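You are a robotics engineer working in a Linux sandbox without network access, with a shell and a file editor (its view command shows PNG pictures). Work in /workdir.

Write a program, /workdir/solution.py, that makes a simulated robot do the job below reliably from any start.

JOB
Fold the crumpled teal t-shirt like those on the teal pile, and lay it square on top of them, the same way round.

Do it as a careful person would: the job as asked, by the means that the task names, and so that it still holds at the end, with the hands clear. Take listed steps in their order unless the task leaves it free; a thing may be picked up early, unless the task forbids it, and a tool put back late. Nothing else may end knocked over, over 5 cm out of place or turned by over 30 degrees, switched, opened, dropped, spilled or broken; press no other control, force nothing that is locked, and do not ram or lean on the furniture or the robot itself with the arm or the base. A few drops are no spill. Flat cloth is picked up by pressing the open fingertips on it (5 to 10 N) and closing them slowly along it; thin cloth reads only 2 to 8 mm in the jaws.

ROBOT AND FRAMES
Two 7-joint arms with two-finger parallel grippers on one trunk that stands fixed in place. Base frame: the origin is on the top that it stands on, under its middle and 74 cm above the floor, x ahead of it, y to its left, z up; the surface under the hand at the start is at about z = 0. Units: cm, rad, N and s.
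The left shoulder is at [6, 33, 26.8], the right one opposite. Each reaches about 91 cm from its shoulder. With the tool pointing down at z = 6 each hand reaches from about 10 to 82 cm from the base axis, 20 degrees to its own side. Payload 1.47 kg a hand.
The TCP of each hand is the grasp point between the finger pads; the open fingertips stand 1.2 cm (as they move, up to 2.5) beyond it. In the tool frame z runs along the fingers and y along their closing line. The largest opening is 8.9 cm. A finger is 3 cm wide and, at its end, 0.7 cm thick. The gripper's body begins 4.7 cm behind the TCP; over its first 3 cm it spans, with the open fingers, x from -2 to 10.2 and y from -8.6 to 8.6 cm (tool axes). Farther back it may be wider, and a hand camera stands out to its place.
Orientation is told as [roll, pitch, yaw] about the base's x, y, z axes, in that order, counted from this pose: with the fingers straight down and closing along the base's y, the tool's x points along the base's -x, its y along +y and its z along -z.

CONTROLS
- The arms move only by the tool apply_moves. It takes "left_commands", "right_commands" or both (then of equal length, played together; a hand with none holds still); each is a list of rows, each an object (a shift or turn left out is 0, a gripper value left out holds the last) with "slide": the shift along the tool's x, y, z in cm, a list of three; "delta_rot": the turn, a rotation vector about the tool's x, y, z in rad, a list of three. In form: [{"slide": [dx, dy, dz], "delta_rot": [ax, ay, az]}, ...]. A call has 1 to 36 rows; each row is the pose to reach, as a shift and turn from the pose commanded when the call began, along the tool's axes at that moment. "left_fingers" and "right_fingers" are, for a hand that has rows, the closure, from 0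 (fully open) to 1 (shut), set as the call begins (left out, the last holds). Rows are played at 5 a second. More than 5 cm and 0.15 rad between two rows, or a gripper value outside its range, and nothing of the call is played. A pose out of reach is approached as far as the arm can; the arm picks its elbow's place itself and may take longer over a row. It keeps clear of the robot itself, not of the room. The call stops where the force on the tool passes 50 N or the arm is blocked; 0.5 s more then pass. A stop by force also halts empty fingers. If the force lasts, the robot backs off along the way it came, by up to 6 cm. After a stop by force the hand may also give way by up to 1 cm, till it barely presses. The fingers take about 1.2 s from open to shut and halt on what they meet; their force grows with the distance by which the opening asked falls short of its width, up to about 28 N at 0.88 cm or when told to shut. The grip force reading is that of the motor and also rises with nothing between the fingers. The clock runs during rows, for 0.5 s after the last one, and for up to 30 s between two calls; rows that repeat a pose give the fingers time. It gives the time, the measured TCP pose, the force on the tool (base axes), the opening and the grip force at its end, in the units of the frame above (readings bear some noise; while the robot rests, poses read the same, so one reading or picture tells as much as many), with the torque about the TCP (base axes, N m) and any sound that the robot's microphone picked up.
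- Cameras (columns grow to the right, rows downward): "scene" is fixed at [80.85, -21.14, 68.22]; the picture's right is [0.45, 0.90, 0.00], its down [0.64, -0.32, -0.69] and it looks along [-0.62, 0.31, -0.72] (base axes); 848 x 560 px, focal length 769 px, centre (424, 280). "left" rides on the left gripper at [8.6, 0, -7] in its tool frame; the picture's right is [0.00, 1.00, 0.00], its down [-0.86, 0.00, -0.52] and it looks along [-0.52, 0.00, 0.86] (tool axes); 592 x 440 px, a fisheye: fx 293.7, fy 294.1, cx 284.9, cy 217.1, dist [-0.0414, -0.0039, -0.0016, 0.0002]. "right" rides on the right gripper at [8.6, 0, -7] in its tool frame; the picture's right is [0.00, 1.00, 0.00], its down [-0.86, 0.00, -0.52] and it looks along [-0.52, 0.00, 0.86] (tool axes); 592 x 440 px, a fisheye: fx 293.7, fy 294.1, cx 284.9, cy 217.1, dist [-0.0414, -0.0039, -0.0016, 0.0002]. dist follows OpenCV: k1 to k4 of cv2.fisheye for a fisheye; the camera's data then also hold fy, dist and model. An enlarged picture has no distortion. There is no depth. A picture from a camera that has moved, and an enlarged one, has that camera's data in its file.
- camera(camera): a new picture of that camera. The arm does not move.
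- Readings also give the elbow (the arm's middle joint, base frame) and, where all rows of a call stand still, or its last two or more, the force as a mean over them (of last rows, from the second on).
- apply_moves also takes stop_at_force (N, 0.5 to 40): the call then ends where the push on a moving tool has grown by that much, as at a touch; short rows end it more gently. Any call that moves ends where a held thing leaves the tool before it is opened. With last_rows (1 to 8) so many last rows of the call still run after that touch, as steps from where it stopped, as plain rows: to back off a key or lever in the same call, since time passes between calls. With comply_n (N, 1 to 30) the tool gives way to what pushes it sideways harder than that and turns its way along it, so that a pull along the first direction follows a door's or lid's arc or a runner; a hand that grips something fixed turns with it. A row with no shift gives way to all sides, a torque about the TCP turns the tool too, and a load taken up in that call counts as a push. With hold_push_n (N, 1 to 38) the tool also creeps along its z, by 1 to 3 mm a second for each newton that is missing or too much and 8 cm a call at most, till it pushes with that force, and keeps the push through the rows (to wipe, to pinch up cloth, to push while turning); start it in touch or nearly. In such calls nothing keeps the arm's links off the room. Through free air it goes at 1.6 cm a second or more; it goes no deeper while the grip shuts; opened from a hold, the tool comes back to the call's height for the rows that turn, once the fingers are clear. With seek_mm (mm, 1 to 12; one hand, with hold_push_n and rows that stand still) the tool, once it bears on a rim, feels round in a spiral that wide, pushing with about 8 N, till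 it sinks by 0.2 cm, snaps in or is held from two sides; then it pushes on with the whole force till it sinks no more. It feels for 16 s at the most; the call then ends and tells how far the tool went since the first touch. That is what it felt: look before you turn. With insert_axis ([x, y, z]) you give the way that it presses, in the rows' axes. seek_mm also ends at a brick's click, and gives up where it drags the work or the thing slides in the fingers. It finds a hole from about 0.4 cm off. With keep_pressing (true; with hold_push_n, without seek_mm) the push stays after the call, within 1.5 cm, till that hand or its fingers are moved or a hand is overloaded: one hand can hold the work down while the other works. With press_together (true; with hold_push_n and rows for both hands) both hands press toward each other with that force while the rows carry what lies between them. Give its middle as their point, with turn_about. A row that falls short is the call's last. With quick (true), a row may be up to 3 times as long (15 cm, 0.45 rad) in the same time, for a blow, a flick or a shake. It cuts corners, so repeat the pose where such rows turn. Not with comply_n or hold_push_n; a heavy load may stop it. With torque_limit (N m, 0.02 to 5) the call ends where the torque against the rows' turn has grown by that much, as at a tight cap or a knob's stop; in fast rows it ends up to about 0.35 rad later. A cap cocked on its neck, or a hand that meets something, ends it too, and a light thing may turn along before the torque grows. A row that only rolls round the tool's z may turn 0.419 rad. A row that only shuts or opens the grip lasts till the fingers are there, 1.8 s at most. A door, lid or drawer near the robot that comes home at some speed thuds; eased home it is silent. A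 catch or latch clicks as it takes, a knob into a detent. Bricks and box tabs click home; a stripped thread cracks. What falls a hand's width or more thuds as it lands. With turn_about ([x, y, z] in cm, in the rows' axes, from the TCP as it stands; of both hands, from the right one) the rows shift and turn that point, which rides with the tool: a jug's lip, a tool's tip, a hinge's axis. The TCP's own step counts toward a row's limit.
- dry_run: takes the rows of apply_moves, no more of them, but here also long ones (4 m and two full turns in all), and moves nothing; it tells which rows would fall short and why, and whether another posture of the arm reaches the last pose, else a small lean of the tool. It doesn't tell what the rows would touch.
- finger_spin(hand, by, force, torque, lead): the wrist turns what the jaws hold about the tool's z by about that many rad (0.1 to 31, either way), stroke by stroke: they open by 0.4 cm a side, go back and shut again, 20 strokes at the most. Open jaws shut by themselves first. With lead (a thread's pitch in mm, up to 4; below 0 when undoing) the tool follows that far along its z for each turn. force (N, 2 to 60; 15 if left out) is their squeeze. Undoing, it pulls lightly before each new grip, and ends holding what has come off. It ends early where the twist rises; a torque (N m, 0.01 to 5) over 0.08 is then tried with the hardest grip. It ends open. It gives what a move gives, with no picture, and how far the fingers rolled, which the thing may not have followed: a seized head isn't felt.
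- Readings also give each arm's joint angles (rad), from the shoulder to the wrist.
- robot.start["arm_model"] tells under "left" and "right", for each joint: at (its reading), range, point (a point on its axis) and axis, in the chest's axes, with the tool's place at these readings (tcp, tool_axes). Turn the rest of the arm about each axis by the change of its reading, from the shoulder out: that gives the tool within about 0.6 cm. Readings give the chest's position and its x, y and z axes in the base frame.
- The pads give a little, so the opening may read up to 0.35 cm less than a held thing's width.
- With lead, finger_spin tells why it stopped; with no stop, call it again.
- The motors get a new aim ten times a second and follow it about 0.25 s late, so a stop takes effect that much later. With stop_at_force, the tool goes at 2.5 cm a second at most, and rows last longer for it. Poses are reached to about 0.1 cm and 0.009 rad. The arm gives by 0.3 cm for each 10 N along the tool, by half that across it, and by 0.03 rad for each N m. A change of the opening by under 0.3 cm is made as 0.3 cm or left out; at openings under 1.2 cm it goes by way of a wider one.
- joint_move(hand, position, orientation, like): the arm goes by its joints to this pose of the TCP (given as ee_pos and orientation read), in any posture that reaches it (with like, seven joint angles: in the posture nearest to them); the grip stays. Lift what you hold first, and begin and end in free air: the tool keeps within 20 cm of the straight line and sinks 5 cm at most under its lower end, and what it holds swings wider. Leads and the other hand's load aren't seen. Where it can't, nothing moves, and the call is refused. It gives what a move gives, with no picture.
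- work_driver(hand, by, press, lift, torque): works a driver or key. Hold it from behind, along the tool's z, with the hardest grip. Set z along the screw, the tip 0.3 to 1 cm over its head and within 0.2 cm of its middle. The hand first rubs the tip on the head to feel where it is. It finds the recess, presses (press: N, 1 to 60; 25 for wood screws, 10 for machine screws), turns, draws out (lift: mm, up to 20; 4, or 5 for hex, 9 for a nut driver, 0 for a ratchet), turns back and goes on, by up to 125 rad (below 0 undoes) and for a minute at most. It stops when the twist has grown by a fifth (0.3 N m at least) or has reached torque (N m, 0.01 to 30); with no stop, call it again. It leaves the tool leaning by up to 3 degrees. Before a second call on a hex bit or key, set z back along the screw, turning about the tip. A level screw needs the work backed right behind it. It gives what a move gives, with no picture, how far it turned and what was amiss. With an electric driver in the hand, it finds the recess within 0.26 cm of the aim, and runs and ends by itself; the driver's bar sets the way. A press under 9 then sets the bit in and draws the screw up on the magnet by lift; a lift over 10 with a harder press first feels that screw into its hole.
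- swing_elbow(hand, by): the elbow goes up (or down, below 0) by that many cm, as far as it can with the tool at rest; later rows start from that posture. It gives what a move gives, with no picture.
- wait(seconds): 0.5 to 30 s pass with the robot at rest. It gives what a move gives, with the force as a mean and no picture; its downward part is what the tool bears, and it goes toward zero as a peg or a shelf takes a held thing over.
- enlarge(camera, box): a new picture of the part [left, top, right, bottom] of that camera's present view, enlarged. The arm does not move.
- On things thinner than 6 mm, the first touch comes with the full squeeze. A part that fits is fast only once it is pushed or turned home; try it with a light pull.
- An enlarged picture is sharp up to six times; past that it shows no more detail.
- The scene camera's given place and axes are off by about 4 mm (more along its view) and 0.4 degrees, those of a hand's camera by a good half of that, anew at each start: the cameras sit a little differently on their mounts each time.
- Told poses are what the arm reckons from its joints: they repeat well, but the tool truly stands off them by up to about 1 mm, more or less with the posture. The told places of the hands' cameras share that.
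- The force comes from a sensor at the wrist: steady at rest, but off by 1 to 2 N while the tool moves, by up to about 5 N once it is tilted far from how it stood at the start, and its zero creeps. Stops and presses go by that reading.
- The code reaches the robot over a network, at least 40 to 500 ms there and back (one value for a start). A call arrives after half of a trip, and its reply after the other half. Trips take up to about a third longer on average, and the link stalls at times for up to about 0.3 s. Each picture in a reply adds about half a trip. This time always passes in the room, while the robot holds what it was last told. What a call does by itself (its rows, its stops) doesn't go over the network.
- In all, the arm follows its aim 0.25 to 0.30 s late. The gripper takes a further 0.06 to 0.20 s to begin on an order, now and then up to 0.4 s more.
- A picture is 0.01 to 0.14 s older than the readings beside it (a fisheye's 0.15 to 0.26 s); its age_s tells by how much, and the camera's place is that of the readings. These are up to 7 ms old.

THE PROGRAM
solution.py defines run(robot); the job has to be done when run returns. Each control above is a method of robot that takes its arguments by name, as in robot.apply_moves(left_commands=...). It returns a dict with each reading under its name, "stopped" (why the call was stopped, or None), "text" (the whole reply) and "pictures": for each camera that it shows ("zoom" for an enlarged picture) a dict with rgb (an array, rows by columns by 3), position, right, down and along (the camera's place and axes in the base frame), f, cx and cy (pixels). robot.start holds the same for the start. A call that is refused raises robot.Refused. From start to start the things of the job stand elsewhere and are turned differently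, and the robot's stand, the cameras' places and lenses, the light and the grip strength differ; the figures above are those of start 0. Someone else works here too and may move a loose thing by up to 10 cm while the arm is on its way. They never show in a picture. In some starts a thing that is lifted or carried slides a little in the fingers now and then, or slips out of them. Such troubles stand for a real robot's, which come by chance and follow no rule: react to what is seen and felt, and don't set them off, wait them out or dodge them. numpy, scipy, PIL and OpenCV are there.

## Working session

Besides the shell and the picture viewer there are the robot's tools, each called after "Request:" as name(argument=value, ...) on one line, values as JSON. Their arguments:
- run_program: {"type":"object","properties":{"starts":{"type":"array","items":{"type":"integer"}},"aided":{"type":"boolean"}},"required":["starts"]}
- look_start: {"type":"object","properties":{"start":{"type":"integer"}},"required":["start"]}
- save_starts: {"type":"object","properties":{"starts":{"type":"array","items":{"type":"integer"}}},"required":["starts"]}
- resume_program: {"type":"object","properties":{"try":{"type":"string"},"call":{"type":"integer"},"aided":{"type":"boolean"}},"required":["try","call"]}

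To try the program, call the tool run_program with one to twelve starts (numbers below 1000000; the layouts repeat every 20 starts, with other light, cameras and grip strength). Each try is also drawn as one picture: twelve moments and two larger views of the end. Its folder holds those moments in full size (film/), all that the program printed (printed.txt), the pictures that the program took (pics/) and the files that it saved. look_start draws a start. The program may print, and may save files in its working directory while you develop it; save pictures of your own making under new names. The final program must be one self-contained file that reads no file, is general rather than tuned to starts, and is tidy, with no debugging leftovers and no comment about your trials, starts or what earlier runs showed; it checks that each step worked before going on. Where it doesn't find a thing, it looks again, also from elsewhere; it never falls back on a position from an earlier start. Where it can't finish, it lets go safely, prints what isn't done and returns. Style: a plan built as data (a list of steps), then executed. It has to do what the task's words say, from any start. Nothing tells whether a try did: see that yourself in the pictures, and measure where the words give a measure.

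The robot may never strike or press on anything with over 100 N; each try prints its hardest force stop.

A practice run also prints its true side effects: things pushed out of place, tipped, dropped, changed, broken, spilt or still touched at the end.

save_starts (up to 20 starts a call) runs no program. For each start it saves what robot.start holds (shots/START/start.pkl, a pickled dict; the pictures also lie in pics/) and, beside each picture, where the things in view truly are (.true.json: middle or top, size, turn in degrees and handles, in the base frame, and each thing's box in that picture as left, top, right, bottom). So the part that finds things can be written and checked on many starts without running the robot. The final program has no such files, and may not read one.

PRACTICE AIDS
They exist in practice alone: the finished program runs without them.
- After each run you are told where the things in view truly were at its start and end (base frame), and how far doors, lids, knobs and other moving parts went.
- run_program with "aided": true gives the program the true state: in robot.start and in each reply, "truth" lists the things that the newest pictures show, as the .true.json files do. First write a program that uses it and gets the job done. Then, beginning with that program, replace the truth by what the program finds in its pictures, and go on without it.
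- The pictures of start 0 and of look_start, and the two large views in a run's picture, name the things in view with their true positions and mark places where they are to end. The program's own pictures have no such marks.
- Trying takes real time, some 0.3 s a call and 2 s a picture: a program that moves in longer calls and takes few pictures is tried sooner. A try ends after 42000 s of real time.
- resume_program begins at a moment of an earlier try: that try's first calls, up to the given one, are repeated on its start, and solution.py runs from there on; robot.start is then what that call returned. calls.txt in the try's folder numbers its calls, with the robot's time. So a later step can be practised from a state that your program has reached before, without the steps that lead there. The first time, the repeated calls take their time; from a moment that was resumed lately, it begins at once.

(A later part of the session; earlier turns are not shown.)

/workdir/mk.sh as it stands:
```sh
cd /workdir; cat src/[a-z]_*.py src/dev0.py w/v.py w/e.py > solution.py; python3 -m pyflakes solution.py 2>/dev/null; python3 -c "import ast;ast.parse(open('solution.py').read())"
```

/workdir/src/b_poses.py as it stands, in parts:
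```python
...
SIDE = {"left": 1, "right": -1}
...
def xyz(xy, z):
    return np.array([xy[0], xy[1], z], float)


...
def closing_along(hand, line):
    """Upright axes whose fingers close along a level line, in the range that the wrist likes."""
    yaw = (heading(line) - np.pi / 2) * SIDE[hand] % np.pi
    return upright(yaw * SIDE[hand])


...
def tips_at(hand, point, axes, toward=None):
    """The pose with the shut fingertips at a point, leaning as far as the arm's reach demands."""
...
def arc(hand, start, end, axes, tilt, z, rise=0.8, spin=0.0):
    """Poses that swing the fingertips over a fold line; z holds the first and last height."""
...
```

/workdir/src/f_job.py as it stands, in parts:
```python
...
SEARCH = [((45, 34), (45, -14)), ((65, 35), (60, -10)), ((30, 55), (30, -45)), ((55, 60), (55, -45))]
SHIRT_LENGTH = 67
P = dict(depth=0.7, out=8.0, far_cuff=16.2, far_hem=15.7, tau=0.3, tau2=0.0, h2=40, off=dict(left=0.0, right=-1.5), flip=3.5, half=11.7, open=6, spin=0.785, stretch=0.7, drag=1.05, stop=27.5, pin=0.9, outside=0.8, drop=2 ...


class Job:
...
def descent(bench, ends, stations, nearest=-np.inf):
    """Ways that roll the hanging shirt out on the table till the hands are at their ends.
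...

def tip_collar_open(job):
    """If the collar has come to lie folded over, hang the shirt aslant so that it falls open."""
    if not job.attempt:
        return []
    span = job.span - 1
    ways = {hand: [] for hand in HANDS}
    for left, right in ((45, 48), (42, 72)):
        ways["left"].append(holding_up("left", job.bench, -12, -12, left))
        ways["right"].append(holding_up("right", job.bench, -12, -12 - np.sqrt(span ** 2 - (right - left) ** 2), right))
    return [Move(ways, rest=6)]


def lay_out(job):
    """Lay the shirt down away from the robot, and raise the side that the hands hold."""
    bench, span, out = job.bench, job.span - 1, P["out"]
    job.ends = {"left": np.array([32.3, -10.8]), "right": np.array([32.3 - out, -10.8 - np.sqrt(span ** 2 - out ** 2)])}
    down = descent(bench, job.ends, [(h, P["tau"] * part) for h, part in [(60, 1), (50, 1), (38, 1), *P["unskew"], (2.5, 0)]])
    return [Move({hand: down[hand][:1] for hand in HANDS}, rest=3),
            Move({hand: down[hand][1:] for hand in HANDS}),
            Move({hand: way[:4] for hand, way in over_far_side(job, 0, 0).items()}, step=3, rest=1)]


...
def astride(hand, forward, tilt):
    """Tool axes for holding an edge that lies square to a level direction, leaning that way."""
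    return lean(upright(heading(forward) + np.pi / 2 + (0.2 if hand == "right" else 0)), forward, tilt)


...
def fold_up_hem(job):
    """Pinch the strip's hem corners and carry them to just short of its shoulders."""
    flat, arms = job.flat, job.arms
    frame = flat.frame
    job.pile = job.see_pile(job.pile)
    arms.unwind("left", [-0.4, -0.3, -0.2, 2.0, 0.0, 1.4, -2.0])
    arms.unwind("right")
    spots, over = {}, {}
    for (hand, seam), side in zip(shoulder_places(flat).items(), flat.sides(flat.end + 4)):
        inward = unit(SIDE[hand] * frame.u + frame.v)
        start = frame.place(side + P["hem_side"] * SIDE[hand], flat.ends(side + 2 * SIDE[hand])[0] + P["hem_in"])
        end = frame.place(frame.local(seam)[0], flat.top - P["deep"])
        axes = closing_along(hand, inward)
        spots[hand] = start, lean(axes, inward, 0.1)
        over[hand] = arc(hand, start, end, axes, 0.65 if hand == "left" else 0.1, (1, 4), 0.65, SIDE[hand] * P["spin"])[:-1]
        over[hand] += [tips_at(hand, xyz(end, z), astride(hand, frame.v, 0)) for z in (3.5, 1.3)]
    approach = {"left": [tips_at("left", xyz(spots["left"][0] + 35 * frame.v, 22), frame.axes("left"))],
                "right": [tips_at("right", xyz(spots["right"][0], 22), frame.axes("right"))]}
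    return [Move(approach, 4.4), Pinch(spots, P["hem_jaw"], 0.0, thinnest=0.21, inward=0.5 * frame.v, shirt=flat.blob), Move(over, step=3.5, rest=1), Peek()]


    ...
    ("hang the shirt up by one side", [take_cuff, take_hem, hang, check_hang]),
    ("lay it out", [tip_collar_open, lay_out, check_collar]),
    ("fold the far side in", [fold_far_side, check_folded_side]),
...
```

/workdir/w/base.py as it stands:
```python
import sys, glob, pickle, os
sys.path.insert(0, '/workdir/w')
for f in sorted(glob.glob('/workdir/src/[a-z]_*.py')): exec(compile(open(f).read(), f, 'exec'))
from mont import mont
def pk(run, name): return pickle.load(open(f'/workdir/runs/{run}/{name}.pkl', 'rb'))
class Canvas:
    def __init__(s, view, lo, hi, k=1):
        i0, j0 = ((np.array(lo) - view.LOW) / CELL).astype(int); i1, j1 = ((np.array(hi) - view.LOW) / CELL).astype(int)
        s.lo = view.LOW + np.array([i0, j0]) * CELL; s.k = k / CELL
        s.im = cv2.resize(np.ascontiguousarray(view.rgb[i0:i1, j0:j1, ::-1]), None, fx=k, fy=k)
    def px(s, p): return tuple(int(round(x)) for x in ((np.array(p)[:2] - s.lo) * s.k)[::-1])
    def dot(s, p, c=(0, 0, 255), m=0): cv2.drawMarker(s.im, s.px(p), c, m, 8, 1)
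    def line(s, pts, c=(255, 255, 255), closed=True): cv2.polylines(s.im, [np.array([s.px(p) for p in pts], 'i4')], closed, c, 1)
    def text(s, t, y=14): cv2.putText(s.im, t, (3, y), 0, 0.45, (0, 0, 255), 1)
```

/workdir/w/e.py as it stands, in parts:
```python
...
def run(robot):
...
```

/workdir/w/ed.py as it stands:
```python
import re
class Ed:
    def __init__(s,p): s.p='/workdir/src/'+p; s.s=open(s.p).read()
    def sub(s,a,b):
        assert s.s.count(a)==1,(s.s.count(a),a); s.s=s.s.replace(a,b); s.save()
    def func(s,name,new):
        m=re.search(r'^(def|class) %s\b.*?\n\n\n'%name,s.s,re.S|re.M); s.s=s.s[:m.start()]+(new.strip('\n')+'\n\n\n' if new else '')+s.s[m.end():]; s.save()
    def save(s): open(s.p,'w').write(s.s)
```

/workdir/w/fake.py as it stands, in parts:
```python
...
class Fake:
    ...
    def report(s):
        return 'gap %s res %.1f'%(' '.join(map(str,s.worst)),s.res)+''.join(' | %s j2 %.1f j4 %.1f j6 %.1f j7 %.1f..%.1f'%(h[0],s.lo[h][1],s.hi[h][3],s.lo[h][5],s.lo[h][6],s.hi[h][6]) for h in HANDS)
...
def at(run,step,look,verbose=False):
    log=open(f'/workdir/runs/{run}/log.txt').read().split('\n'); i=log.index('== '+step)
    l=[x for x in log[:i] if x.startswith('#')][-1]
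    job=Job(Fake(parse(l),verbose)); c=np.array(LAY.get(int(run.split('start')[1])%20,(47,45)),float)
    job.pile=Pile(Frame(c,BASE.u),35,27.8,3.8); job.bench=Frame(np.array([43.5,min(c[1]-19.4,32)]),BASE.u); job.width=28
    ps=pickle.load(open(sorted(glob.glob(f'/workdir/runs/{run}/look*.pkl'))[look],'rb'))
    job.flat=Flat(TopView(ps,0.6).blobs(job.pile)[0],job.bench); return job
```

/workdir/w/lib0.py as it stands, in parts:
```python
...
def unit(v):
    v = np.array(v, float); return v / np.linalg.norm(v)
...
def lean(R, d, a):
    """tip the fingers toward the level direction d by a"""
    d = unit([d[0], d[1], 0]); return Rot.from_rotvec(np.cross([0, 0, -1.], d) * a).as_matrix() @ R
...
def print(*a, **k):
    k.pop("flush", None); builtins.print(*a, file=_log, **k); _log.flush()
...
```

```bash
cd /workdir; cat w/fin.py w/tr.py w/lk.py w/mont.py w/fake.py; ls runs/042*/ runs/042*/pics runs/042*/film; cat runs/042*/log.txt | cut -c1-200 | tail -20
```

```text
"""fin.py runs...: final pile, ortho-rectified by its own relief, pile box (true centre) and +-2.5 box; prints edges"""
exec(open('/workdir/w/base.py').read())
from vis import load
import re
ims=[]
for r in sys.argv[1:]:
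    log=open(f'{r}/log.txt').read()
    if '\nend ' not in log: print(r,'no end'); continue
    ps=pickle.load(open(sorted(glob.glob(f'{r}/pile*.pkl'))[int(os.environ.get('K',-1))],'rb')) if glob.glob(f'{r}/pile*.pkl') else [load(f) for f in sorted(glob.glob(f'{r}/pics/*_left.png'))[-2:]]
    t=re.findall(r'TRUTH.* neck (\[.*?\]) open \S+ top (\S+) pile \((\[.*?\]), (\S+)\)',log)
    if t: neck,top,c,yaw=map(eval,t[-1]); c=np.array(c[:2]); a=np.radians(yaw-90)
    else:
        m=re.findall(r'\npile .*?origin=array\((\[.*?\])\), u=array\((\[.*?\])\)','\n'+log)[0]; c,u=np.array(eval(m[0])),eval(m[1]); a=heading(u); neck=None; top=0
    F=Frame(c,np.array([np.cos(a),np.sin(a)]))
    g=cells((-23,-19),(23,19),0.125); xy=c+g[...,:1]*F.u+g[...,1:]*F.v
    hxy,h=relief(ps,c,24,0.8)
    H=map_coordinates(h,np.moveaxis((xy-hxy[0,0])/0.125,2,0),order=0,mode='nearest')
    Z=np.interp(g[...,0],[-17,-10,0,17],[4.6,5.5,5.8,6.0])
    w=np.clip((g[...,0]+3)/6,0,1)[...,None]
    L=[cv2.remap(p['rgb'],*project(p,np.dstack([xy,Z])),cv2.INTER_CUBIC) for p in ps]
    im=np.where(g[...,:1]<0,L[0],L[-1]); teal,yel,_=colours(im)
    m=cv2.morphologyEx((teal|yel).astype('u1'),cv2.MORPH_CLOSE,np.ones((7,7)))>0; m=cv2.morphologyEx(m.astype('u1'),cv2.MORPH_OPEN,np.ones((3,3)))>0
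    p=g[m]; lo,hi=p.min(0),p.max(0); core=cv2.erode(m.astype('u1'),np.ones((49,49)))>0
    print(r[5:],'u %.1f..%.1f (%.1f) v %.1f..%.1f (%.1f) fill %.2f'%(lo[0],hi[0],hi[0]-lo[0],lo[1],hi[1],hi[1]-lo[1],m.sum()*0.125**2/np.prod(hi-lo)),'h',np.percentile(H[core],[10,50,90]).round(1),'top',top,'neck',neck and F.local(np.array(neck[:2])).round(1))
    im=np.ascontiguousarray(np.clip(im*(np.array([65,145,130])/np.median(im[teal],0)),0,255).astype('u1')[...,::-1])
    for e,col in ((0,(255,255,255)),(2.5,(0,0,255))):
        cv2.rectangle(im,(int((19-14-e)*8),int((23-17.2-e)*8)),(int((19+14+e)*8),int((23+17.8+e)*8)),col,1)
    cv2.putText(im,r[5:],(4,14),0,0.5,(0,0,255),1); ims.append(im)
mont(ims,'/workdir/w/o.jpg',6,300)
"""tr.py TAG runs: truth of the shirt relative to the pile"""
import re,sys,numpy as np
A=[]
for r in sys.argv[2:]:
    log=open(f'{r}/log.txt').read()
    t=re.findall(r'TRUTH %s ?(\[\[.*?\]\]) neck (\[.*?\]) open \S+ top (\S+) pile \((\[.*?\]), (\S+)\) box (\[\[.*?\]\]) (\[.*\])'%sys.argv[1],log)
    if not t or '\nend' not in log: continue
    own,neck,top,c,yaw,box,cen=map(eval,t[-1]); a=np.radians(yaw-90); R=np.array([[np.cos(a),-np.sin(a)],[np.sin(a),np.cos(a)]])
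    L=lambda p:(np.array(p)[...,:2]-c[:2])@R
    b=L(box); far=b[b[:,0]>0]; far=far[np.argsort(far[:,1])]; near=b[b[:,0]<0]; near=near[np.argsort(near[:,1])]; n=L(neck)
    seg=log[log.index('== fold_up_hem'):log.index('== lay_down')]; ws=[x for x in re.findall(r' w([\d.]+) g\d+.*?\| .*? w([\d.]+) g',seg) if float(x[0])<2 and float(x[1])<2]
    k=[i for i,x in enumerate(ws) if float(x[0])>0.55][0]
    print(r[-3:],'neck',n.round(1),'shoulders R,L',*near.round(1),'fold R,L',*far.round(1),'L %.1f'%(far[:,0].mean()-n[0]+2.2),'top',top,'hem',*ws[k-1],'end',*ws[-1])
    A.append([*n,*near.ravel(),*far.ravel(),far[:,0].mean()-n[0]+2.2])
print('median',np.median(A,0).round(1)); print('sd',np.std(A,0).round(1))
"""lk.py K[,K] runs...: top view of the K-th saved look"""
exec(open('/workdir/w/base.py').read())
from vis import grid
ims=[]; lo,hi=(8,-58),(70,32)
for r in sys.argv[2:]:
    fs=sorted(glob.glob(f'{r}/look*.pkl'))
    for k in sys.argv[1].split(','):
        try: ps=pickle.load(open(fs[int(k)],'rb'))
        except IndexError: continue
        for p in ps:
            tl=colours(p['rgb'])[0]
            if tl.sum()>500: p['rgb']=np.clip(p['rgb']*(np.array([65,145,130])/np.median(p['rgb'][tl],0)),0,255).astype('u1')
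        c=Canvas(TopView(ps,0.6),lo,hi); c.im=grid(c.im,(lo[0],hi[0]),(lo[1],hi[1]),5); c.text(os.path.basename(r)+' '+k,30); ims.append(c.im)
mont(ims,'/workdir/w/o.jpg',(6 if len(ims)>12 else 4) if len(ims)>4 else 2,(215 if len(ims)>12 else 280) if len(ims)>4 else 450)
import sys, cv2, numpy as np
def mont(paths, out, cols=3, h=None):
    ims = [cv2.imread(p) if isinstance(p, str) else p for p in paths]
    h = h or min(592, max(i.shape[0] for i in ims))
    o = []
    for p, i in zip(paths, ims):
        i = cv2.resize(i, (int(i.shape[1]*h/i.shape[0]), h), interpolation=cv2.INTER_AREA)
        if isinstance(p, str): cv2.putText(i, p.split('/')[-1][:-4], (4, 16), 0, 0.55, (0, 0, 255), 2)
        o.append(i)
    rows = [np.hstack(o[k:k+cols]) for k in range(0, len(o), cols)]
    W = max(r.shape[1] for r in rows)
    cv2.imwrite(out, np.vstack([np.pad(r, ((0, 0), (0, W-r.shape[1]), (0, 0))) for r in rows]), [cv2.IMWRITE_JPEG_QUALITY, 88])
if __name__ == '__main__':
    mont(sys.argv[3:], '/workdir/w/o.jpg', int(sys.argv[1]), int(sys.argv[2]))
"""kinematic stand-in for the robot: plays plans offline and reports the arms' gap and joint limits"""
__name__='fake'
exec(open('/workdir/w/kin.py').read())
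class Fake:
    def __init__(s,q,verbose=False):
        s.q=dict(zip(HANDS,q)); s.w=dict.fromkeys(HANDS,8.9); s.start=s.state(); s.reset(); s.verbose=verbose; s.n=0
    def reset(s): s.worst=(99,); s.res=0; s.lo={h:np.full(7,9.) for h in HANDS}; s.hi={h:np.full(7,-9.) for h in HANDS}
    def state(s):
        d=dict(stopped=None,text='',t=0)
        for h in HANDS:
            t,r,p,_=fk(h,s.q[h]); d.update({h+'_ee_pos':t,h+'_orientation':Rotation.from_matrix(r@DOWN.T).as_euler('xyz'),h+'_gripper_width':max(s.w[h],0.36),h+'_grip_force':25,h+'_joint angles':s.q[h],h+'_elbow':p[3],h+'_ft_force':[0,0,0]})
        return d
    def show(s,g):
        if s.verbose:
            d=s.state(); f=lambda v,n=1:",".join(f"{x:.{n}f}" for x in v)
            print('  ',' | '.join(f"{f(d[h+'_ee_pos'],0)} o{f(d[h+'_orientation'])} j{f(s.q[h])} e{f(d[h+'_elbow'],0)}" for h in HANDS),*g)
    def apply_moves(s,**k):
        st={h:fk(h,s.q[h])[:2] for h in HANDS}; n=len(k.get('left_commands') or k['right_commands']); w=(99,)
        for i in range(n):
            for h in HANDS:
                if h+'_commands' in k:
                    c=k[h+'_commands'][i]; b=k[h+'_commands'][i-1] if i else dict(slide=[0,0,0],delta_rot=[0,0,0]); assert np.linalg.norm(np.subtract(c['slide'],b['slide']))<(14.9 if k.get('quick') else 4.98) and Rotation.from_matrix(turn(c['delta_rot'])@turn(b['delta_rot']).T).magnitude()<(0.44 if k.get('quick') else 0.148),'row %d too long'%i; t,r=st[h]; s.q[h],e=ik(h,t+r@c['slide'],r@turn(c['delta_rot']),s.q[h]); s.res=max(s.res,e)
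                    s.lo[h]=np.minimum(s.lo[h],s.q[h]); s.hi[h]=np.maximum(s.hi[h],s.q[h])
                    if h+'_fingers' in k: s.w[h]=8.9*(1-k[h+'_fingers'])
            w=min(w,gap(s.q['left'],s.q['right'])[0])
        s.worst=min(s.worst,w); s.show(w); return s.state()
    def joint_move(s,hand,position,orientation,like):
        s.q[hand],e=ik(hand,np.array(position),Rotation.from_euler('xyz',orientation).as_matrix()@DOWN,like); s.show(()); return s.state()
    def camera(s,camera): return {'pictures':{camera:None}}
    def report(s):
        return 'gap %s res %.1f'%(' '.join(map(str,s.worst)),s.res)+''.join(' | %s j2 %.1f j4 %.1f j6 %.1f j7 %.1f..%.1f'%(h[0],s.lo[h][1],s.hi[h][3],s.lo[h][5],s.lo[h][6],s.hi[h][6]) for h in HANDS)
Blob.still_in=lambda s,p:True
Job.see_pile=lambda s,p:(s.arms.hover({'left':p.frame.place(5,4)},p.frame),p)[1]
LAY = {1: (42, 35), 4: (47, 50), 7: (47, 35), 8: (42, 50), 16: (42, 50), 19: (42, 50), 11: (42, 45), 12: (37, 45), 18: (47, 50)}
def at(run,step,look,verbose=False):
    log=open(f'/workdir/runs/{run}/log.txt').read().split('\n'); i=log.index('== '+step)
    l=[x for x in log[:i] if x.startswith('#')][-1]
    job=Job(Fake(parse(l),verbose)); c=np.array(LAY.get(int(run.split('start')[1])%20,(47,45)),float)
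    job.pile=Pile(Frame(c,BASE.u),35,27.8,3.8); job.bench=Frame(np.array([43.5,min(c[1]-19.4,32)]),BASE.u); job.width=28
    ps=pickle.load(open(sorted(glob.glob(f'/workdir/runs/{run}/look*.pkl'))[look],'rb'))
    job.flat=Flat(TopView(ps,0.6).blobs(job.pile)[0],job.bench); return job
runs/042_start172/:
calls.txt
film
film.png
log.txt
look016.pkl
look033.pkl
mid005.pkl
mid010.pkl
pics
printed.txt
solution.py

runs/042_start172/film:
00_45s.png
01_56s.png
02_64s.png
03_83s.png
04_93s.png
05_100s.png
06_105s.png
07_112s.png
08_118s.png
09_133s.png
10_136s.png
11_137s.png

runs/042_start172/pics:
052_left.json
052_left.png
059_left.json
059_left.png
066_left.json
066_left.png
067_right.json
067_right.png
069_left.json
069_left.png
070_right.json
070_right.png
087_left.json
087_left.png
088_right.json
088_right.png
089_scene.json
089_scene.png
flat Frame(origin=array([57.17, 25.2 ]), u=array([1.  , 0.02])) len 63.1 med 64.0 collar None sides [[-37.7, -4.3], [-43.0, -0.0], [-42.4, 0.0], [-36.9, 0.1], [-36.3, 0.1], [-33.8, -0.0], [-33.6, -0.6
   TRUTH  [[49.4, -40.4, 2.1], [22.1, -33.4, 1.5], [17.4, 7.1, 0.1], [42.9, 14.6, 5.2]] neck [41.3, 18.1, 1.5] open 0.65 top 5.7 pile ([37.0, 44.9, 2.9], 91.0) box [[17.9, 16.6, 1.1], [22.1, -33.7, 0.
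== take_far_side
#17 t=108 apply 56.5,16.2,7.7 o0.15,-0.01,1.59 F0.6,-0.2,0.2 w4.44 g0 j2.6,-0.8,-2.1,1.8,-0.6,1.1,-0.8 e28,40,46 | 57.4,-36.1,7.7 o-0.15,0.01,-1.55 F0.0,-0.2,0.5 w4.44 g0 j-0.2,0.4,0.1,1.9,-0.1,1.0,-1
#20 t=112 apply 56.5,16.2,2.8 o0.15,0.00,1.59 F0.6,-0.1,1.9 w4.44 g1 j2.7,-0.9,-2.2,1.8,-0.7,1.1,-0.8 e30,40,44 | 57.3,-36.4,2.8 o-0.15,-0.00,-1.55 F-0.5,0.0,1.3 w4.44 g0 j-0.2,0.5,0.1,1.9,-0.1,0.9,-1
#21 t=114 apply 56.5,16.1,3.1 o0.15,0.01,1.58 F-1.4,0.0,8.2 w0.69 g25 j2.7,-0.9,-2.2,1.8,-0.7,1.1,-0.8 e29,40,44 | 57.5,-36.5,3.0 o-0.15,0.00,-1.56 F-1.1,-0.4,5.6 w0.41 g25 j-0.2,0.5,0.1,1.9,-0.1,0.9,
#22 t=118 apply 21.7,16.5,41.9 o-0.01,0.10,1.57 F0.6,-0.3,-0.9 w0.64 g25 j1.5,-0.9,-0.3,2.2,-0.2,1.8,-0.4 e6,54,48 | 21.8,-35.2,42.2 o0.00,0.12,-1.56 F-0.2,0.2,-0.3 w0.36 g24 j-0.2,-0.9,-0.0,2.2,0.1,1
#23 t=119 apply 21.7,16.9,42.0 o-0.01,0.10,1.57 F0.8,-0.1,-0.6 w0.64 g25 j1.5,-0.9,-0.3,2.2,-0.2,1.8,-0.4 e6,54,48 | 21.8,-35.7,42.2 o0.00,0.12,-1.56 F-0.3,0.2,-0.2 w0.36 g25 j-0.2,-0.9,-0.1,2.2,0.1,1
#24 t=120 apply 21.8,17.5,41.9 o-0.01,0.10,1.57 F0.4,-0.5,-0.9 w0.64 g25 j1.5,-1.0,-0.3,2.2,-0.2,1.8,-0.4 e5,54,48 | 21.8,-36.2,42.2 o0.00,0.12,-1.56 F-0.2,0.3,-0.3 w0.36 g25 j-0.2,-0.9,-0.1,2.2,0.1,1
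#25 t=121 apply 21.7,18.0,42.0 o-0.01,0.10,1.57 F0.7,-0.9,-0.9 w0.64 g25 j1.5,-1.0,-0.3,2.2,-0.2,1.8,-0.4 e5,54,48 | 21.7,-36.7,42.2 o0.00,0.12,-1.56 F-0.3,0.5,-0.6 w0.36 g25 j-0.2,-0.9,-0.1,2.2,0.1,1
#26 t=122 apply 21.7,18.5,41.9 o-0.01,0.10,1.57 F0.6,-1.4,-0.9 w0.64 g25 j1.5,-1.0,-0.3,2.2,-0.2,1.8,-0.4 e5,55,47 | 21.8,-37.2,42.2 o0.00,0.12,-1.56 F0.0,0.9,-0.4 w0.36 g25 j-0.2,-0.9,-0.1,2.2,0.0,1.
== lay_again
#27 t=126 apply 57.0,16.2,3.6 o0.50,-0.00,1.56 F1.2,0.1,-0.7 w0.64 g25 j2.9,-1.1,-2.3,1.3,-0.5,1.6,-1.0 e33,36,38 | 57.1,-38.7,3.7 o-0.50,-0.00,-1.57 F0.1,0.1,0.4 w0.36 g25 j-0.1,0.8,0.0,1.4,-0.1,1.4,
#28 t=128 apply 57.0,16.2,3.7 o0.50,0.00,1.57 F1.5,-0.2,0.0 w3.12 g0 j2.9,-1.1,-2.3,1.3,-0.5,1.6,-1.0 e33,36,38 | 57.1,-38.7,3.7 o-0.50,-0.00,-1.57 F-0.2,0.0,0.3 w3.08 g0 j-0.1,0.8,0.0,1.4,-0.1,1.4,-1
#29 t=129 apply 58.9,16.1,15.2 o0.50,0.00,1.57 F1.2,-0.1,-0.9 w3.12 g0 j3.0,-1.0,-2.3,1.0,-0.5,1.8,-1.0 e33,34,40 | 59.0,-38.7,15.2 o-0.50,-0.00,-1.57 F-0.2,0.0,0.0 w3.08 g0 j-0.1,0.7,0.0,1.2,-0.1,1.7
== check_laid
#30 t=133 joint 58.4,16.3,32.0 o-0.00,0.00,1.57 F-0.7,0.3,0.0 w3.12 g0 j0.3,0.3,-0.0,1.5,0.0,1.4,-1.3 e18,29,54 | 59.1,-38.7,15.2 o-0.50,-0.00,-1.57 F-0.2,-0.1,0.5 w3.08 g0 j-0.1,0.7,0.0,1.2,-0.1,1.7,
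#31 t=135 apply 41.0,21.2,38.1 o0.00,0.35,1.57 F1.6,-0.4,0.1 w8.88 g0 j0.2,-0.4,-0.1,2.1,0.3,1.5,-1.5 e-1,35,56 | 40.9,-36.0,38.0 o-0.00,0.35,-1.58 F-0.6,-0.1,0.1 w8.88 g0 j-0.3,-0.4,-0.0,2.0,0.3,1.6,
flat Frame(origin=array([57.85, 24.6 ]), u=array([ 1., -0.])) len 65.0 med 65.6 collar None sides [[-37.4, -1.6], [-42.8, -0.0], [-42.2, -0.2], [-36.6, -0.2], [-36.0, 0.0], [-35.0, 0.0], [-33.5, 0.3]]
TROUBLE the shirt does not lie spread out face down
```

```bash
cd /workdir; python3 w/mont.py 3 380 runs/042_start172/film/0[0-5]*.png
```

```text
(no output)
```

View /workdir/w/o.jpg

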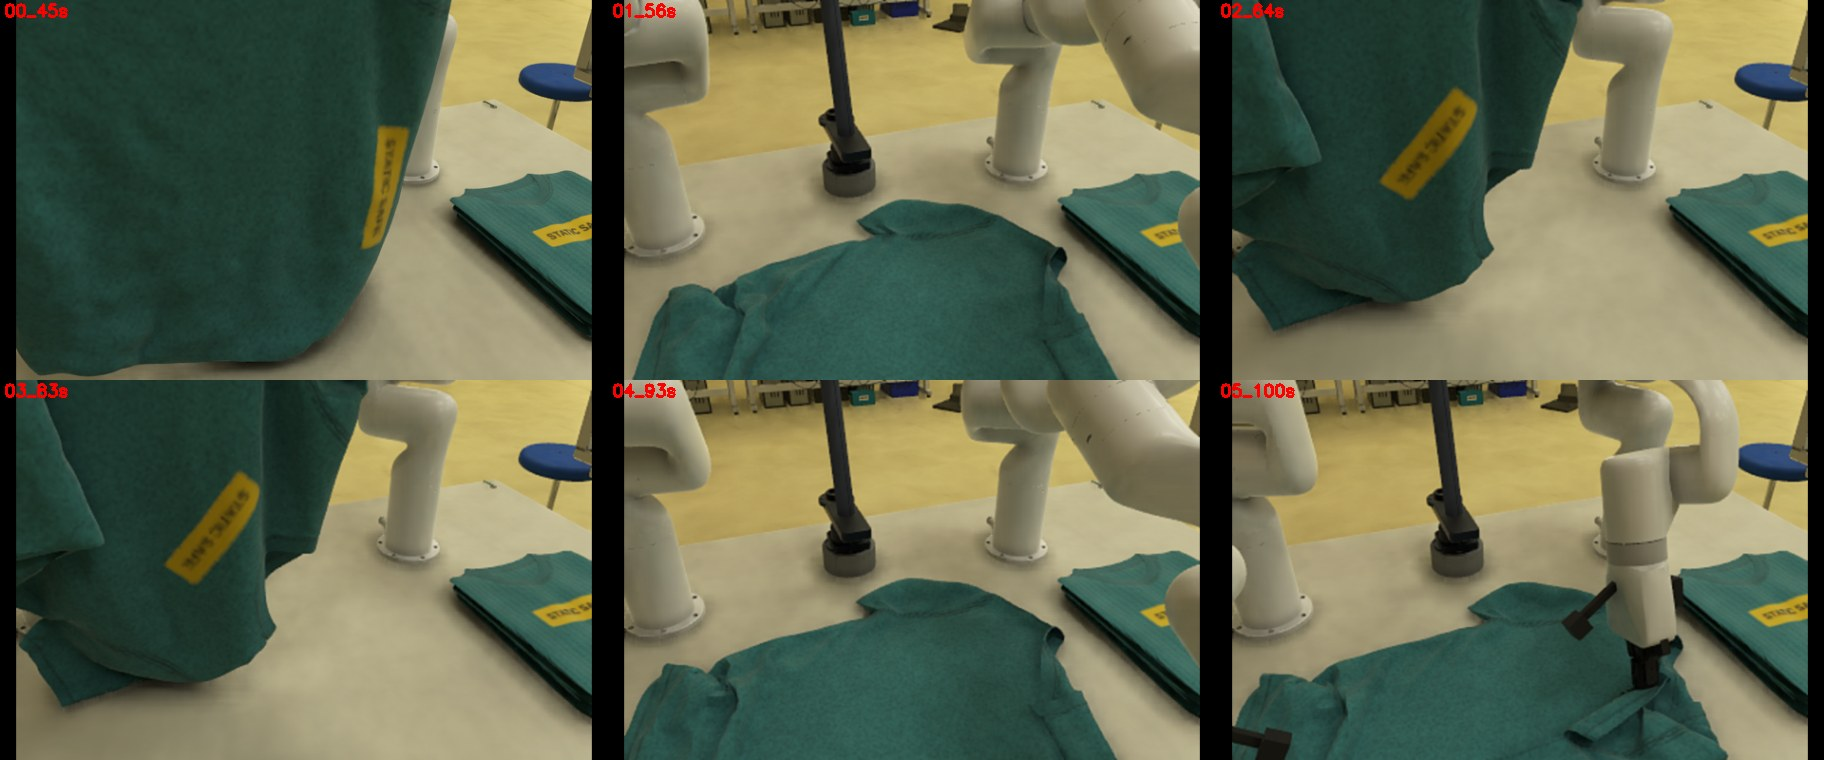

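```bash
cd /workdir; cat w/zz.py; python3 w/zz.py runs/042_start172:0:15,-5,65,32 runs/042_start172:1:15,-5,65,32 runs/040_start172:1:15,-5,65,32 runs/040_start172:2:15,-5,65,32 runs/039_start152:1:15,-5,65,32 runs/040_start160:1:15,-5,65,32
```

```text
"""zz.py run:k:x0,y0,x1,y1 ... enlarged top views"""
exec(open('/workdir/w/base.py').read())
ims=[]
for a in sys.argv[1:]:
    r,k,box=a.split(':'); x0,y0,x1,y1=map(float,box.split(','))
    ps=pickle.load(open(sorted(glob.glob(f'runs/{r}/look*.pkl'))[int(k)],'rb'))
    xy=cells((x0,y0),(x1,y1),0.1); p=min(ps,key=lambda p:np.linalg.norm(p['position'][:2]-xy.mean((0,1))))
    im=cv2.remap(p['rgb'],*project(p,at_height(xy,0.6)),cv2.INTER_CUBIC); tl=colours(im)[0]
    im=np.ascontiguousarray(np.clip(im*(np.array([75,165,150])/np.median(im[tl],0)),0,255).astype('u1')[...,::-1])
    cv2.putText(im,r[9:]+' '+k,(4,14),0,0.5,(0,0,255),1); ims.append(im)
mont(ims,'/workdir/w/o.jpg',6 if len(ims)>4 else 4,420)Traceback (most recent call last):
  File "/workdir/w/zz.py", line 6, in <module>
    ps=pickle.load(open(sorted(glob.glob(f'runs/{r}/look*.pkl'))[int(k)],'rb'))
                        ~~~~~~~~~~~~~~~~~~~~~~~~~~~~~~~~~~~~~~~~^^^^^^^^
IndexError: list index out of range
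```

View /workdir/w/o.jpg

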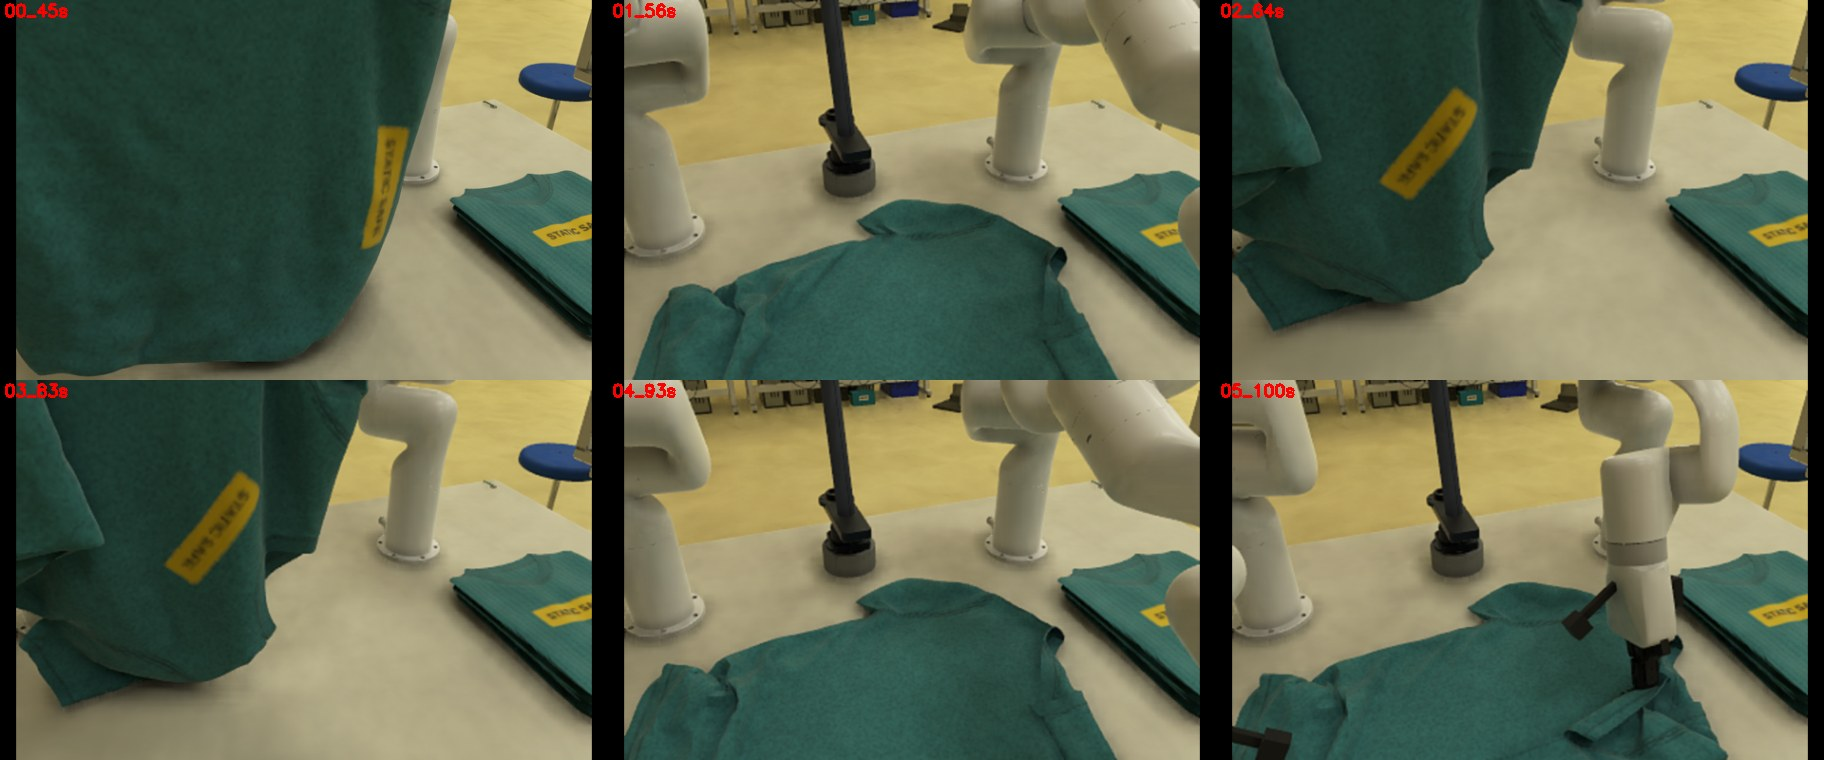

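```bash
cd /workdir; python3 w/zz.py 042_start172:0:15,-5,65,32 042_start172:1:15,-5,65,32 040_start172:1:15,-5,65,32 040_start172:2:15,-5,65,32 039_start152:1:15,-5,65,32 040_start160:1:15,-5,65,32
```

```text
(no output)
```

View /workdir/w/o.jpg

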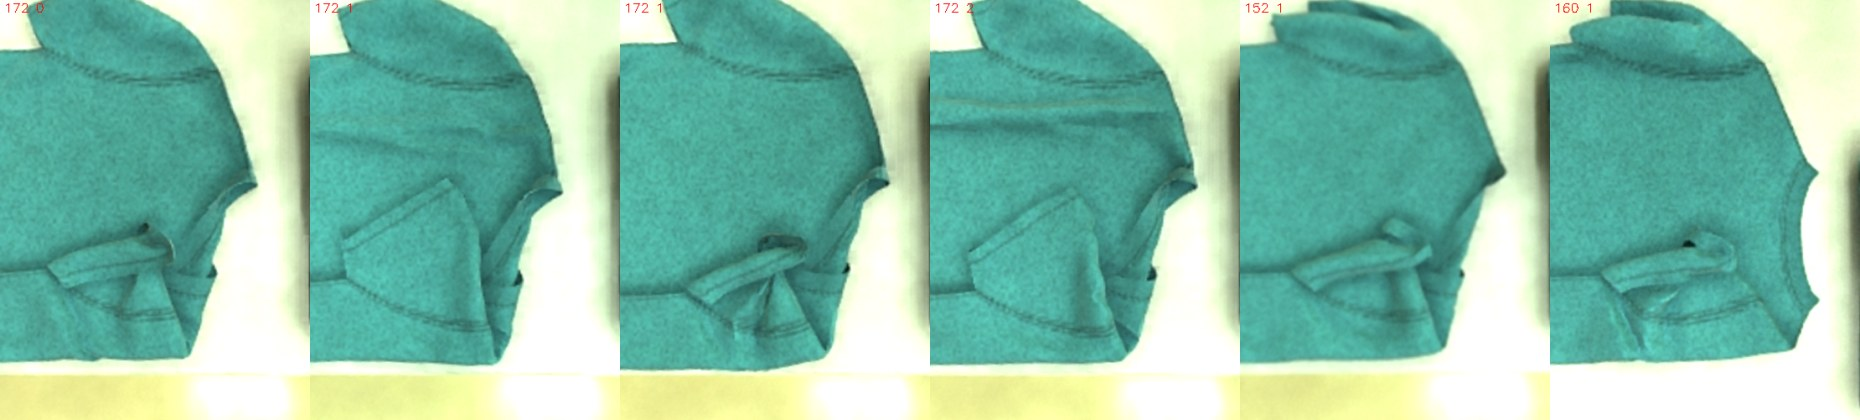

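```bash
cd /workdir; cat > w/hg.py <<'E'
import re,glob,numpy as np
R=[]
for r in sorted(glob.glob('runs/03[3-9]*')+glob.glob('runs/04*')):
    try: log=open(r+'/log.txt').read()
    except: continue
    c=re.search(r'\ncuff \[(.*?)\]',log); b=re.search(r'bench Frame\(origin=array\((\[.*?\])',log)
    if not c or '\nspan' not in log: continue
    t0=re.search(r'TRUTH +(\[\[.*?\]\]) neck (\[.*?\])',log); t=re.search(r'TRUTH +(\[\[.*?\]\]) neck (\[.*?\])',log[log.index('\nspan'):])
    if not t: continue
    b=np.array(eval(b[1])); c=np.array(c[1].split(),float); n0=np.array(eval(t0[2])); n=np.array(eval(t[2]))
    col=re.search(r'collar at (\S+)',log)
    R.append((n[1]-b[1]+9,r[5:],int(r[-3:])%20,'bench',b.round(0),'cuff',(c-b).round(0),'neck0',(n0[:2]-b).round(0),'hang neck',(n-[*(b+(-6,-9)),0]).round(1),col and col[1][:4]))
for x in sorted(R,key=lambda x:x[0]): print(*x[1:])
E
python3 w/hg.py
```

```text
035_start122 2 bench [44. 26.] cuff [  7. -19.] neck0 [  6. -49.] hang neck [ -3.3 -10.6  18. ] None
040_start179 19 bench [44. 26.] cuff [ -0. -14.] neck0 [ -1. -44.] hang neck [-5.1 -9.5 19.4] 0.0
040_start164 4 bench [43. 27.] cuff [  8. -20.] neck0 [ -1. -49.] hang neck [-2.8 -8.7 17.1] -2.4
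035_start126 6 bench [44. 25.] cuff [  9. -24.] neck0 [  2. -53.] hang neck [-4.7 -8.1 18.1] -0.6
035_start138 18 bench [44. 31.] cuff [  8. -18.] neck0 [ -0. -46.] hang neck [-5.2 -7.9 16.8] 1.0
035_start129 9 bench [44. 25.] cuff [  8. -22.] neck0 [ -5. -49.] hang neck [-4.5 -7.8 17.8] 0.50
039_start146 6 bench [44. 25.] cuff [  9. -24.] neck0 [  2. -53.] hang neck [-4.7 -7.7 18.4] 0.50
039_start152 12 bench [43. 26.] cuff [  3. -23.] neck0 [ -3. -52.] hang neck [-4.4 -7.5 18.3] None
035_start124 4 bench [44. 30.] cuff [  7. -24.] neck0 [ -2. -52.] hang neck [-4.7 -7.3 17.8] 0.69
040_start172 12 bench [43. 26.] cuff [  4. -22.] neck0 [ -3. -52.] hang neck [-5.9 -7.  17.9] None
035_start131 11 bench [44. 26.] cuff [  4. -19.] neck0 [ -5. -47.] hang neck [-6.4 -6.7 18.5] 0.30
039_start141 1 bench [43. 16.] cuff [  6. -23.] neck0 [  1. -52.] hang neck [-5.3 -6.1 16.7] -1.1
039_start143 3 bench [44. 26.] cuff [ 11. -25.] neck0 [  2. -54.] hang neck [-5.6 -6.1 17.8] -0.3
039_start140 0 bench [44. 26.] cuff [  7. -17.] neck0 [  0. -46.] hang neck [-6.8 -5.9 18. ] -0.2
040_start167 7 bench [44. 15.] cuff [  9. -20.] neck0 [ -1. -48.] hang neck [-5.8 -5.5 18.1] -1.1
040_start173 13 bench [44. 26.] cuff [  7. -18.] neck0 [ -2. -47.] hang neck [-7.2 -5.3 17.8] -1.5
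040_start163 3 bench [44. 25.] cuff [ 12. -25.] neck0 [  2. -54.] hang neck [-7.2 -4.9 17.9] -1.3
039_start148 8 bench [44. 26.] cuff [  1. -16.] neck0 [  2. -46.] hang neck [-7.4 -4.2 18. ] -0.0
040_start170 10 bench [44. 25.] cuff [  5. -23.] neck0 [  0. -52.] hang neck [-6.8 -3.8 17.8] -0.9
040_start169 9 bench [44. 26.] cuff [  9. -22.] neck0 [ -5. -49.] hang neck [-7.  -3.7 16.6] -1.7
035_start132 12 bench [43. 25.] cuff [  4. -23.] neck0 [ -3. -52.] hang neck [-8.3 -3.6 17.5] -1.0
039_start153 13 bench [44. 25.] cuff [  8. -18.] neck0 [ -2. -47.] hang neck [-8.6 -3.3 16.7] -1.9
040_start162 2 bench [44. 26.] cuff [  7. -19.] neck0 [  6. -49.] hang neck [-8.4 -3.2 18.3] -0.9
040_start160 0 bench [44. 26.] cuff [  7. -16.] neck0 [  0. -46.] hang neck [-8.1 -3.1 18. ] 1.40
035_start121 1 bench [44. 15.] cuff [  6. -22.] neck0 [  1. -52.] hang neck [-7.5 -3.  17.8] 1.10
040_start161 1 bench [44. 16.] cuff [  6. -22.] neck0 [  1. -52.] hang neck [-7.4 -3.  16.6] -2.0
035_start123 3 bench [44. 25.] cuff [ 12. -25.] neck0 [  2. -54.] hang neck [-6.3 -1.9 16.6] 1.50
040_start168 8 bench [44. 26.] cuff [  1. -16.] neck0 [  2. -46.] hang neck [-7.1 -1.7 17.9] -1.2
035_start128 8 bench [44. 31.] cuff [  1. -20.] neck0 [  2. -50.] hang neck [-7.7 -1.3 17.6] 0.20
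039_start159 19 bench [44. 26.] cuff [ -0. -15.] neck0 [ -1. -44.] hang neck [-8.2 -0.7 17.9] -0.0
039_start144 4 bench [44. 26.] cuff [  7. -19.] neck0 [ -2. -48.] hang neck [-7.4  0.4 17.1] -0.8
039_start142 2 bench [44. 26.] cuff [  7. -19.] neck0 [  6. -49.] hang neck [-3.9  1.1 14.6] -1.8
035_start127 7 bench [44. 16.] cuff [ 10. -20.] neck0 [ -1. -48.] hang neck [-4.1  1.3 16.2] 0.69
039_start147 7 bench [44. 16.] cuff [ 10. -20.] neck0 [ -1. -48.] hang neck [-5.7  1.4 16.7] 0.69
039_start151 11 bench [44. 26.] cuff [  4. -19.] neck0 [ -5. -47.] hang neck [-6.4  1.7 17.9] 1.20
035_start120 0 bench [44. 25.] cuff [  7. -17.] neck0 [  0. -46.] hang neck [-4.3  2.6 14.4] -4.3
```

```bash
cd /workdir; cp -r src src_042; cat > w/x.py <<'E'
from ed import Ed
e=Ed('f_job.py')
e.func('tip_collar_open','')
e.sub('[tip_collar_open, lay_out','[lay_out')
e.sub('''    down = descent(bench, job.ends, [(h, P["tau"] * part) for h, part in [(60, 1), (50, 1), (38, 1), *P["unskew"], (2.5, 0)]])
''','''    down = descent(bench, job.ends, STEEP_DESCENT if job.attempt else DESCENT)
''')
e.sub('SHIRT_LENGTH = 67\n','''SHIRT_LENGTH = 67
DESCENT = [(60, 0.3), (50, 0.3), (38, 0.3), (24, 0.3), (23, 0.1), (22, -0.1), (14, -0.05), (2.5, 0)]
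STEEP_DESCENT = [(50, 0.62), (38, 0.62), (28, 0.62), (19, 0.62), (19, 0.35), (19, 0.1), (20, -0.1), (14, -0.05), (2.5, 0)]
''')
e.sub('''        inward = unit(SIDE[hand] * frame.u + frame.v)
''','')
e.sub('''        axes = closing_along(hand, inward)
        spots[hand] = start, lean(axes, inward, 0.1)
        over[hand] = arc(hand, start, end, axes, 0.65 if hand == "left" else 0.1, (1, 4), 0.65, SIDE[hand] * P["spin"])[:-1]
        over[hand] += [tips_at(hand, xyz(end, z), astride(hand, frame.v, 0)) for z in (3.5, 1.3)]
''','''        axes = astride(hand, frame.v, 0)
        spots[hand] = start, lean(axes, frame.v, P["hem_lean"])
        over[hand] = arc(hand, start, end, axes, 0.65 if hand == "left" else 0.1, (1, 4), 0.65)[:-1]
        over[hand] += [tips_at(hand, xyz(end, z), axes) for z in (3.5, 1.3)]
''')
e.sub('hem_in=1.3, hem_side=1.7, hem_jaw=3.8','hem_in=0.6, hem_side=2.0, hem_jaw=3.6, hem_lean=0.1')
E
(cd w; python3 x.py); sh mk.sh; sed -i '/^for un in/,$d' w/t8.py; cat >> w/t8.py <<'E'
for r in ('039_start140','039_start141'):
  for a in (0,1):
    job=at(r,'lay_out',1); job.attempt=a; job.span=55; job.arms.run(lay_out(job)); print(job.arms.robot.report())
E
python3 w/t8.py 2>&1 | grep -v "bring_\|lay_down\|brush\|lift_"
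```

```text
140 [47. 45.] fold_up_h gap 12.8 hand fore res 0.0 | l j2 -0.5 j4 2.9 j6 0.5 j7 -2.3..1.5 | r j2 0.1 j4 2.1 j6 0.6 j7 -1.6..0.6
141 [42. 35.] fold_up_h gap 2.1 wr col res 141.4 | l j2 -0.4 j4 2.3 j6 -1.7 j7 -2.0..2.0 | r j2 0.1 j4 2.1 j6 0.7 j7 -1.7..0.4
144 [47. 50.] fold_up_h gap 10.8 hand fore res 0.0 | l j2 -0.4 j4 3.0 j6 0.5 j7 -2.3..1.6 | r j2 -0.0 j4 2.2 j6 0.6 j7 -1.5..0.6
147 [47. 35.] fold_up_h gap 0.6 wr col res 51.1 | l j2 -2.0 j4 2.3 j6 0.3 j7 -2.0..1.8 | r j2 0.1 j4 2.1 j6 0.6 j7 -1.6..0.5
the hands would meet
the hands would meet
148 [42. 50.] fold_up_h gap 13.6 hand fore res 0.0 | l j2 -0.5 j4 2.9 j6 0.5 j7 -2.4..1.6 | r j2 0.1 j4 2.1 j6 0.6 j7 -1.5..0.6
132 [37. 45.] fold_up_h gap 12.4 hand fore res 0.0 | l j2 -0.6 j4 3.0 j6 0.5 j7 -2.2..1.6 | r j2 0.1 j4 2.2 j6 0.6 j7 -1.6..0.6
gap 36.4 cam cam res 0.0 | l j2 -0.8 j4 2.0 j6 1.0 j7 -1.4..-1.1 | r j2 -0.9 j4 2.3 j6 0.8 j7 -1.8..-0.8
gap 32.6 fore cam res 0.0 | l j2 -0.5 j4 1.9 j6 1.1 j7 -1.8..-1.2 | r j2 -0.6 j4 2.3 j6 0.9 j7 -1.9..-0.4
gap 36.5 cam cam res 0.0 | l j2 -0.8 j4 1.9 j6 1.0 j7 -1.2..-0.9 | r j2 -0.9 j4 2.3 j6 0.9 j7 -2.1..-1.0
gap 36.5 cam cam res 0.0 | l j2 -0.5 j4 1.9 j6 1.0 j7 -1.5..-0.9 | r j2 -0.7 j4 2.2 j6 0.9 j7 -2.1..-0.5
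```

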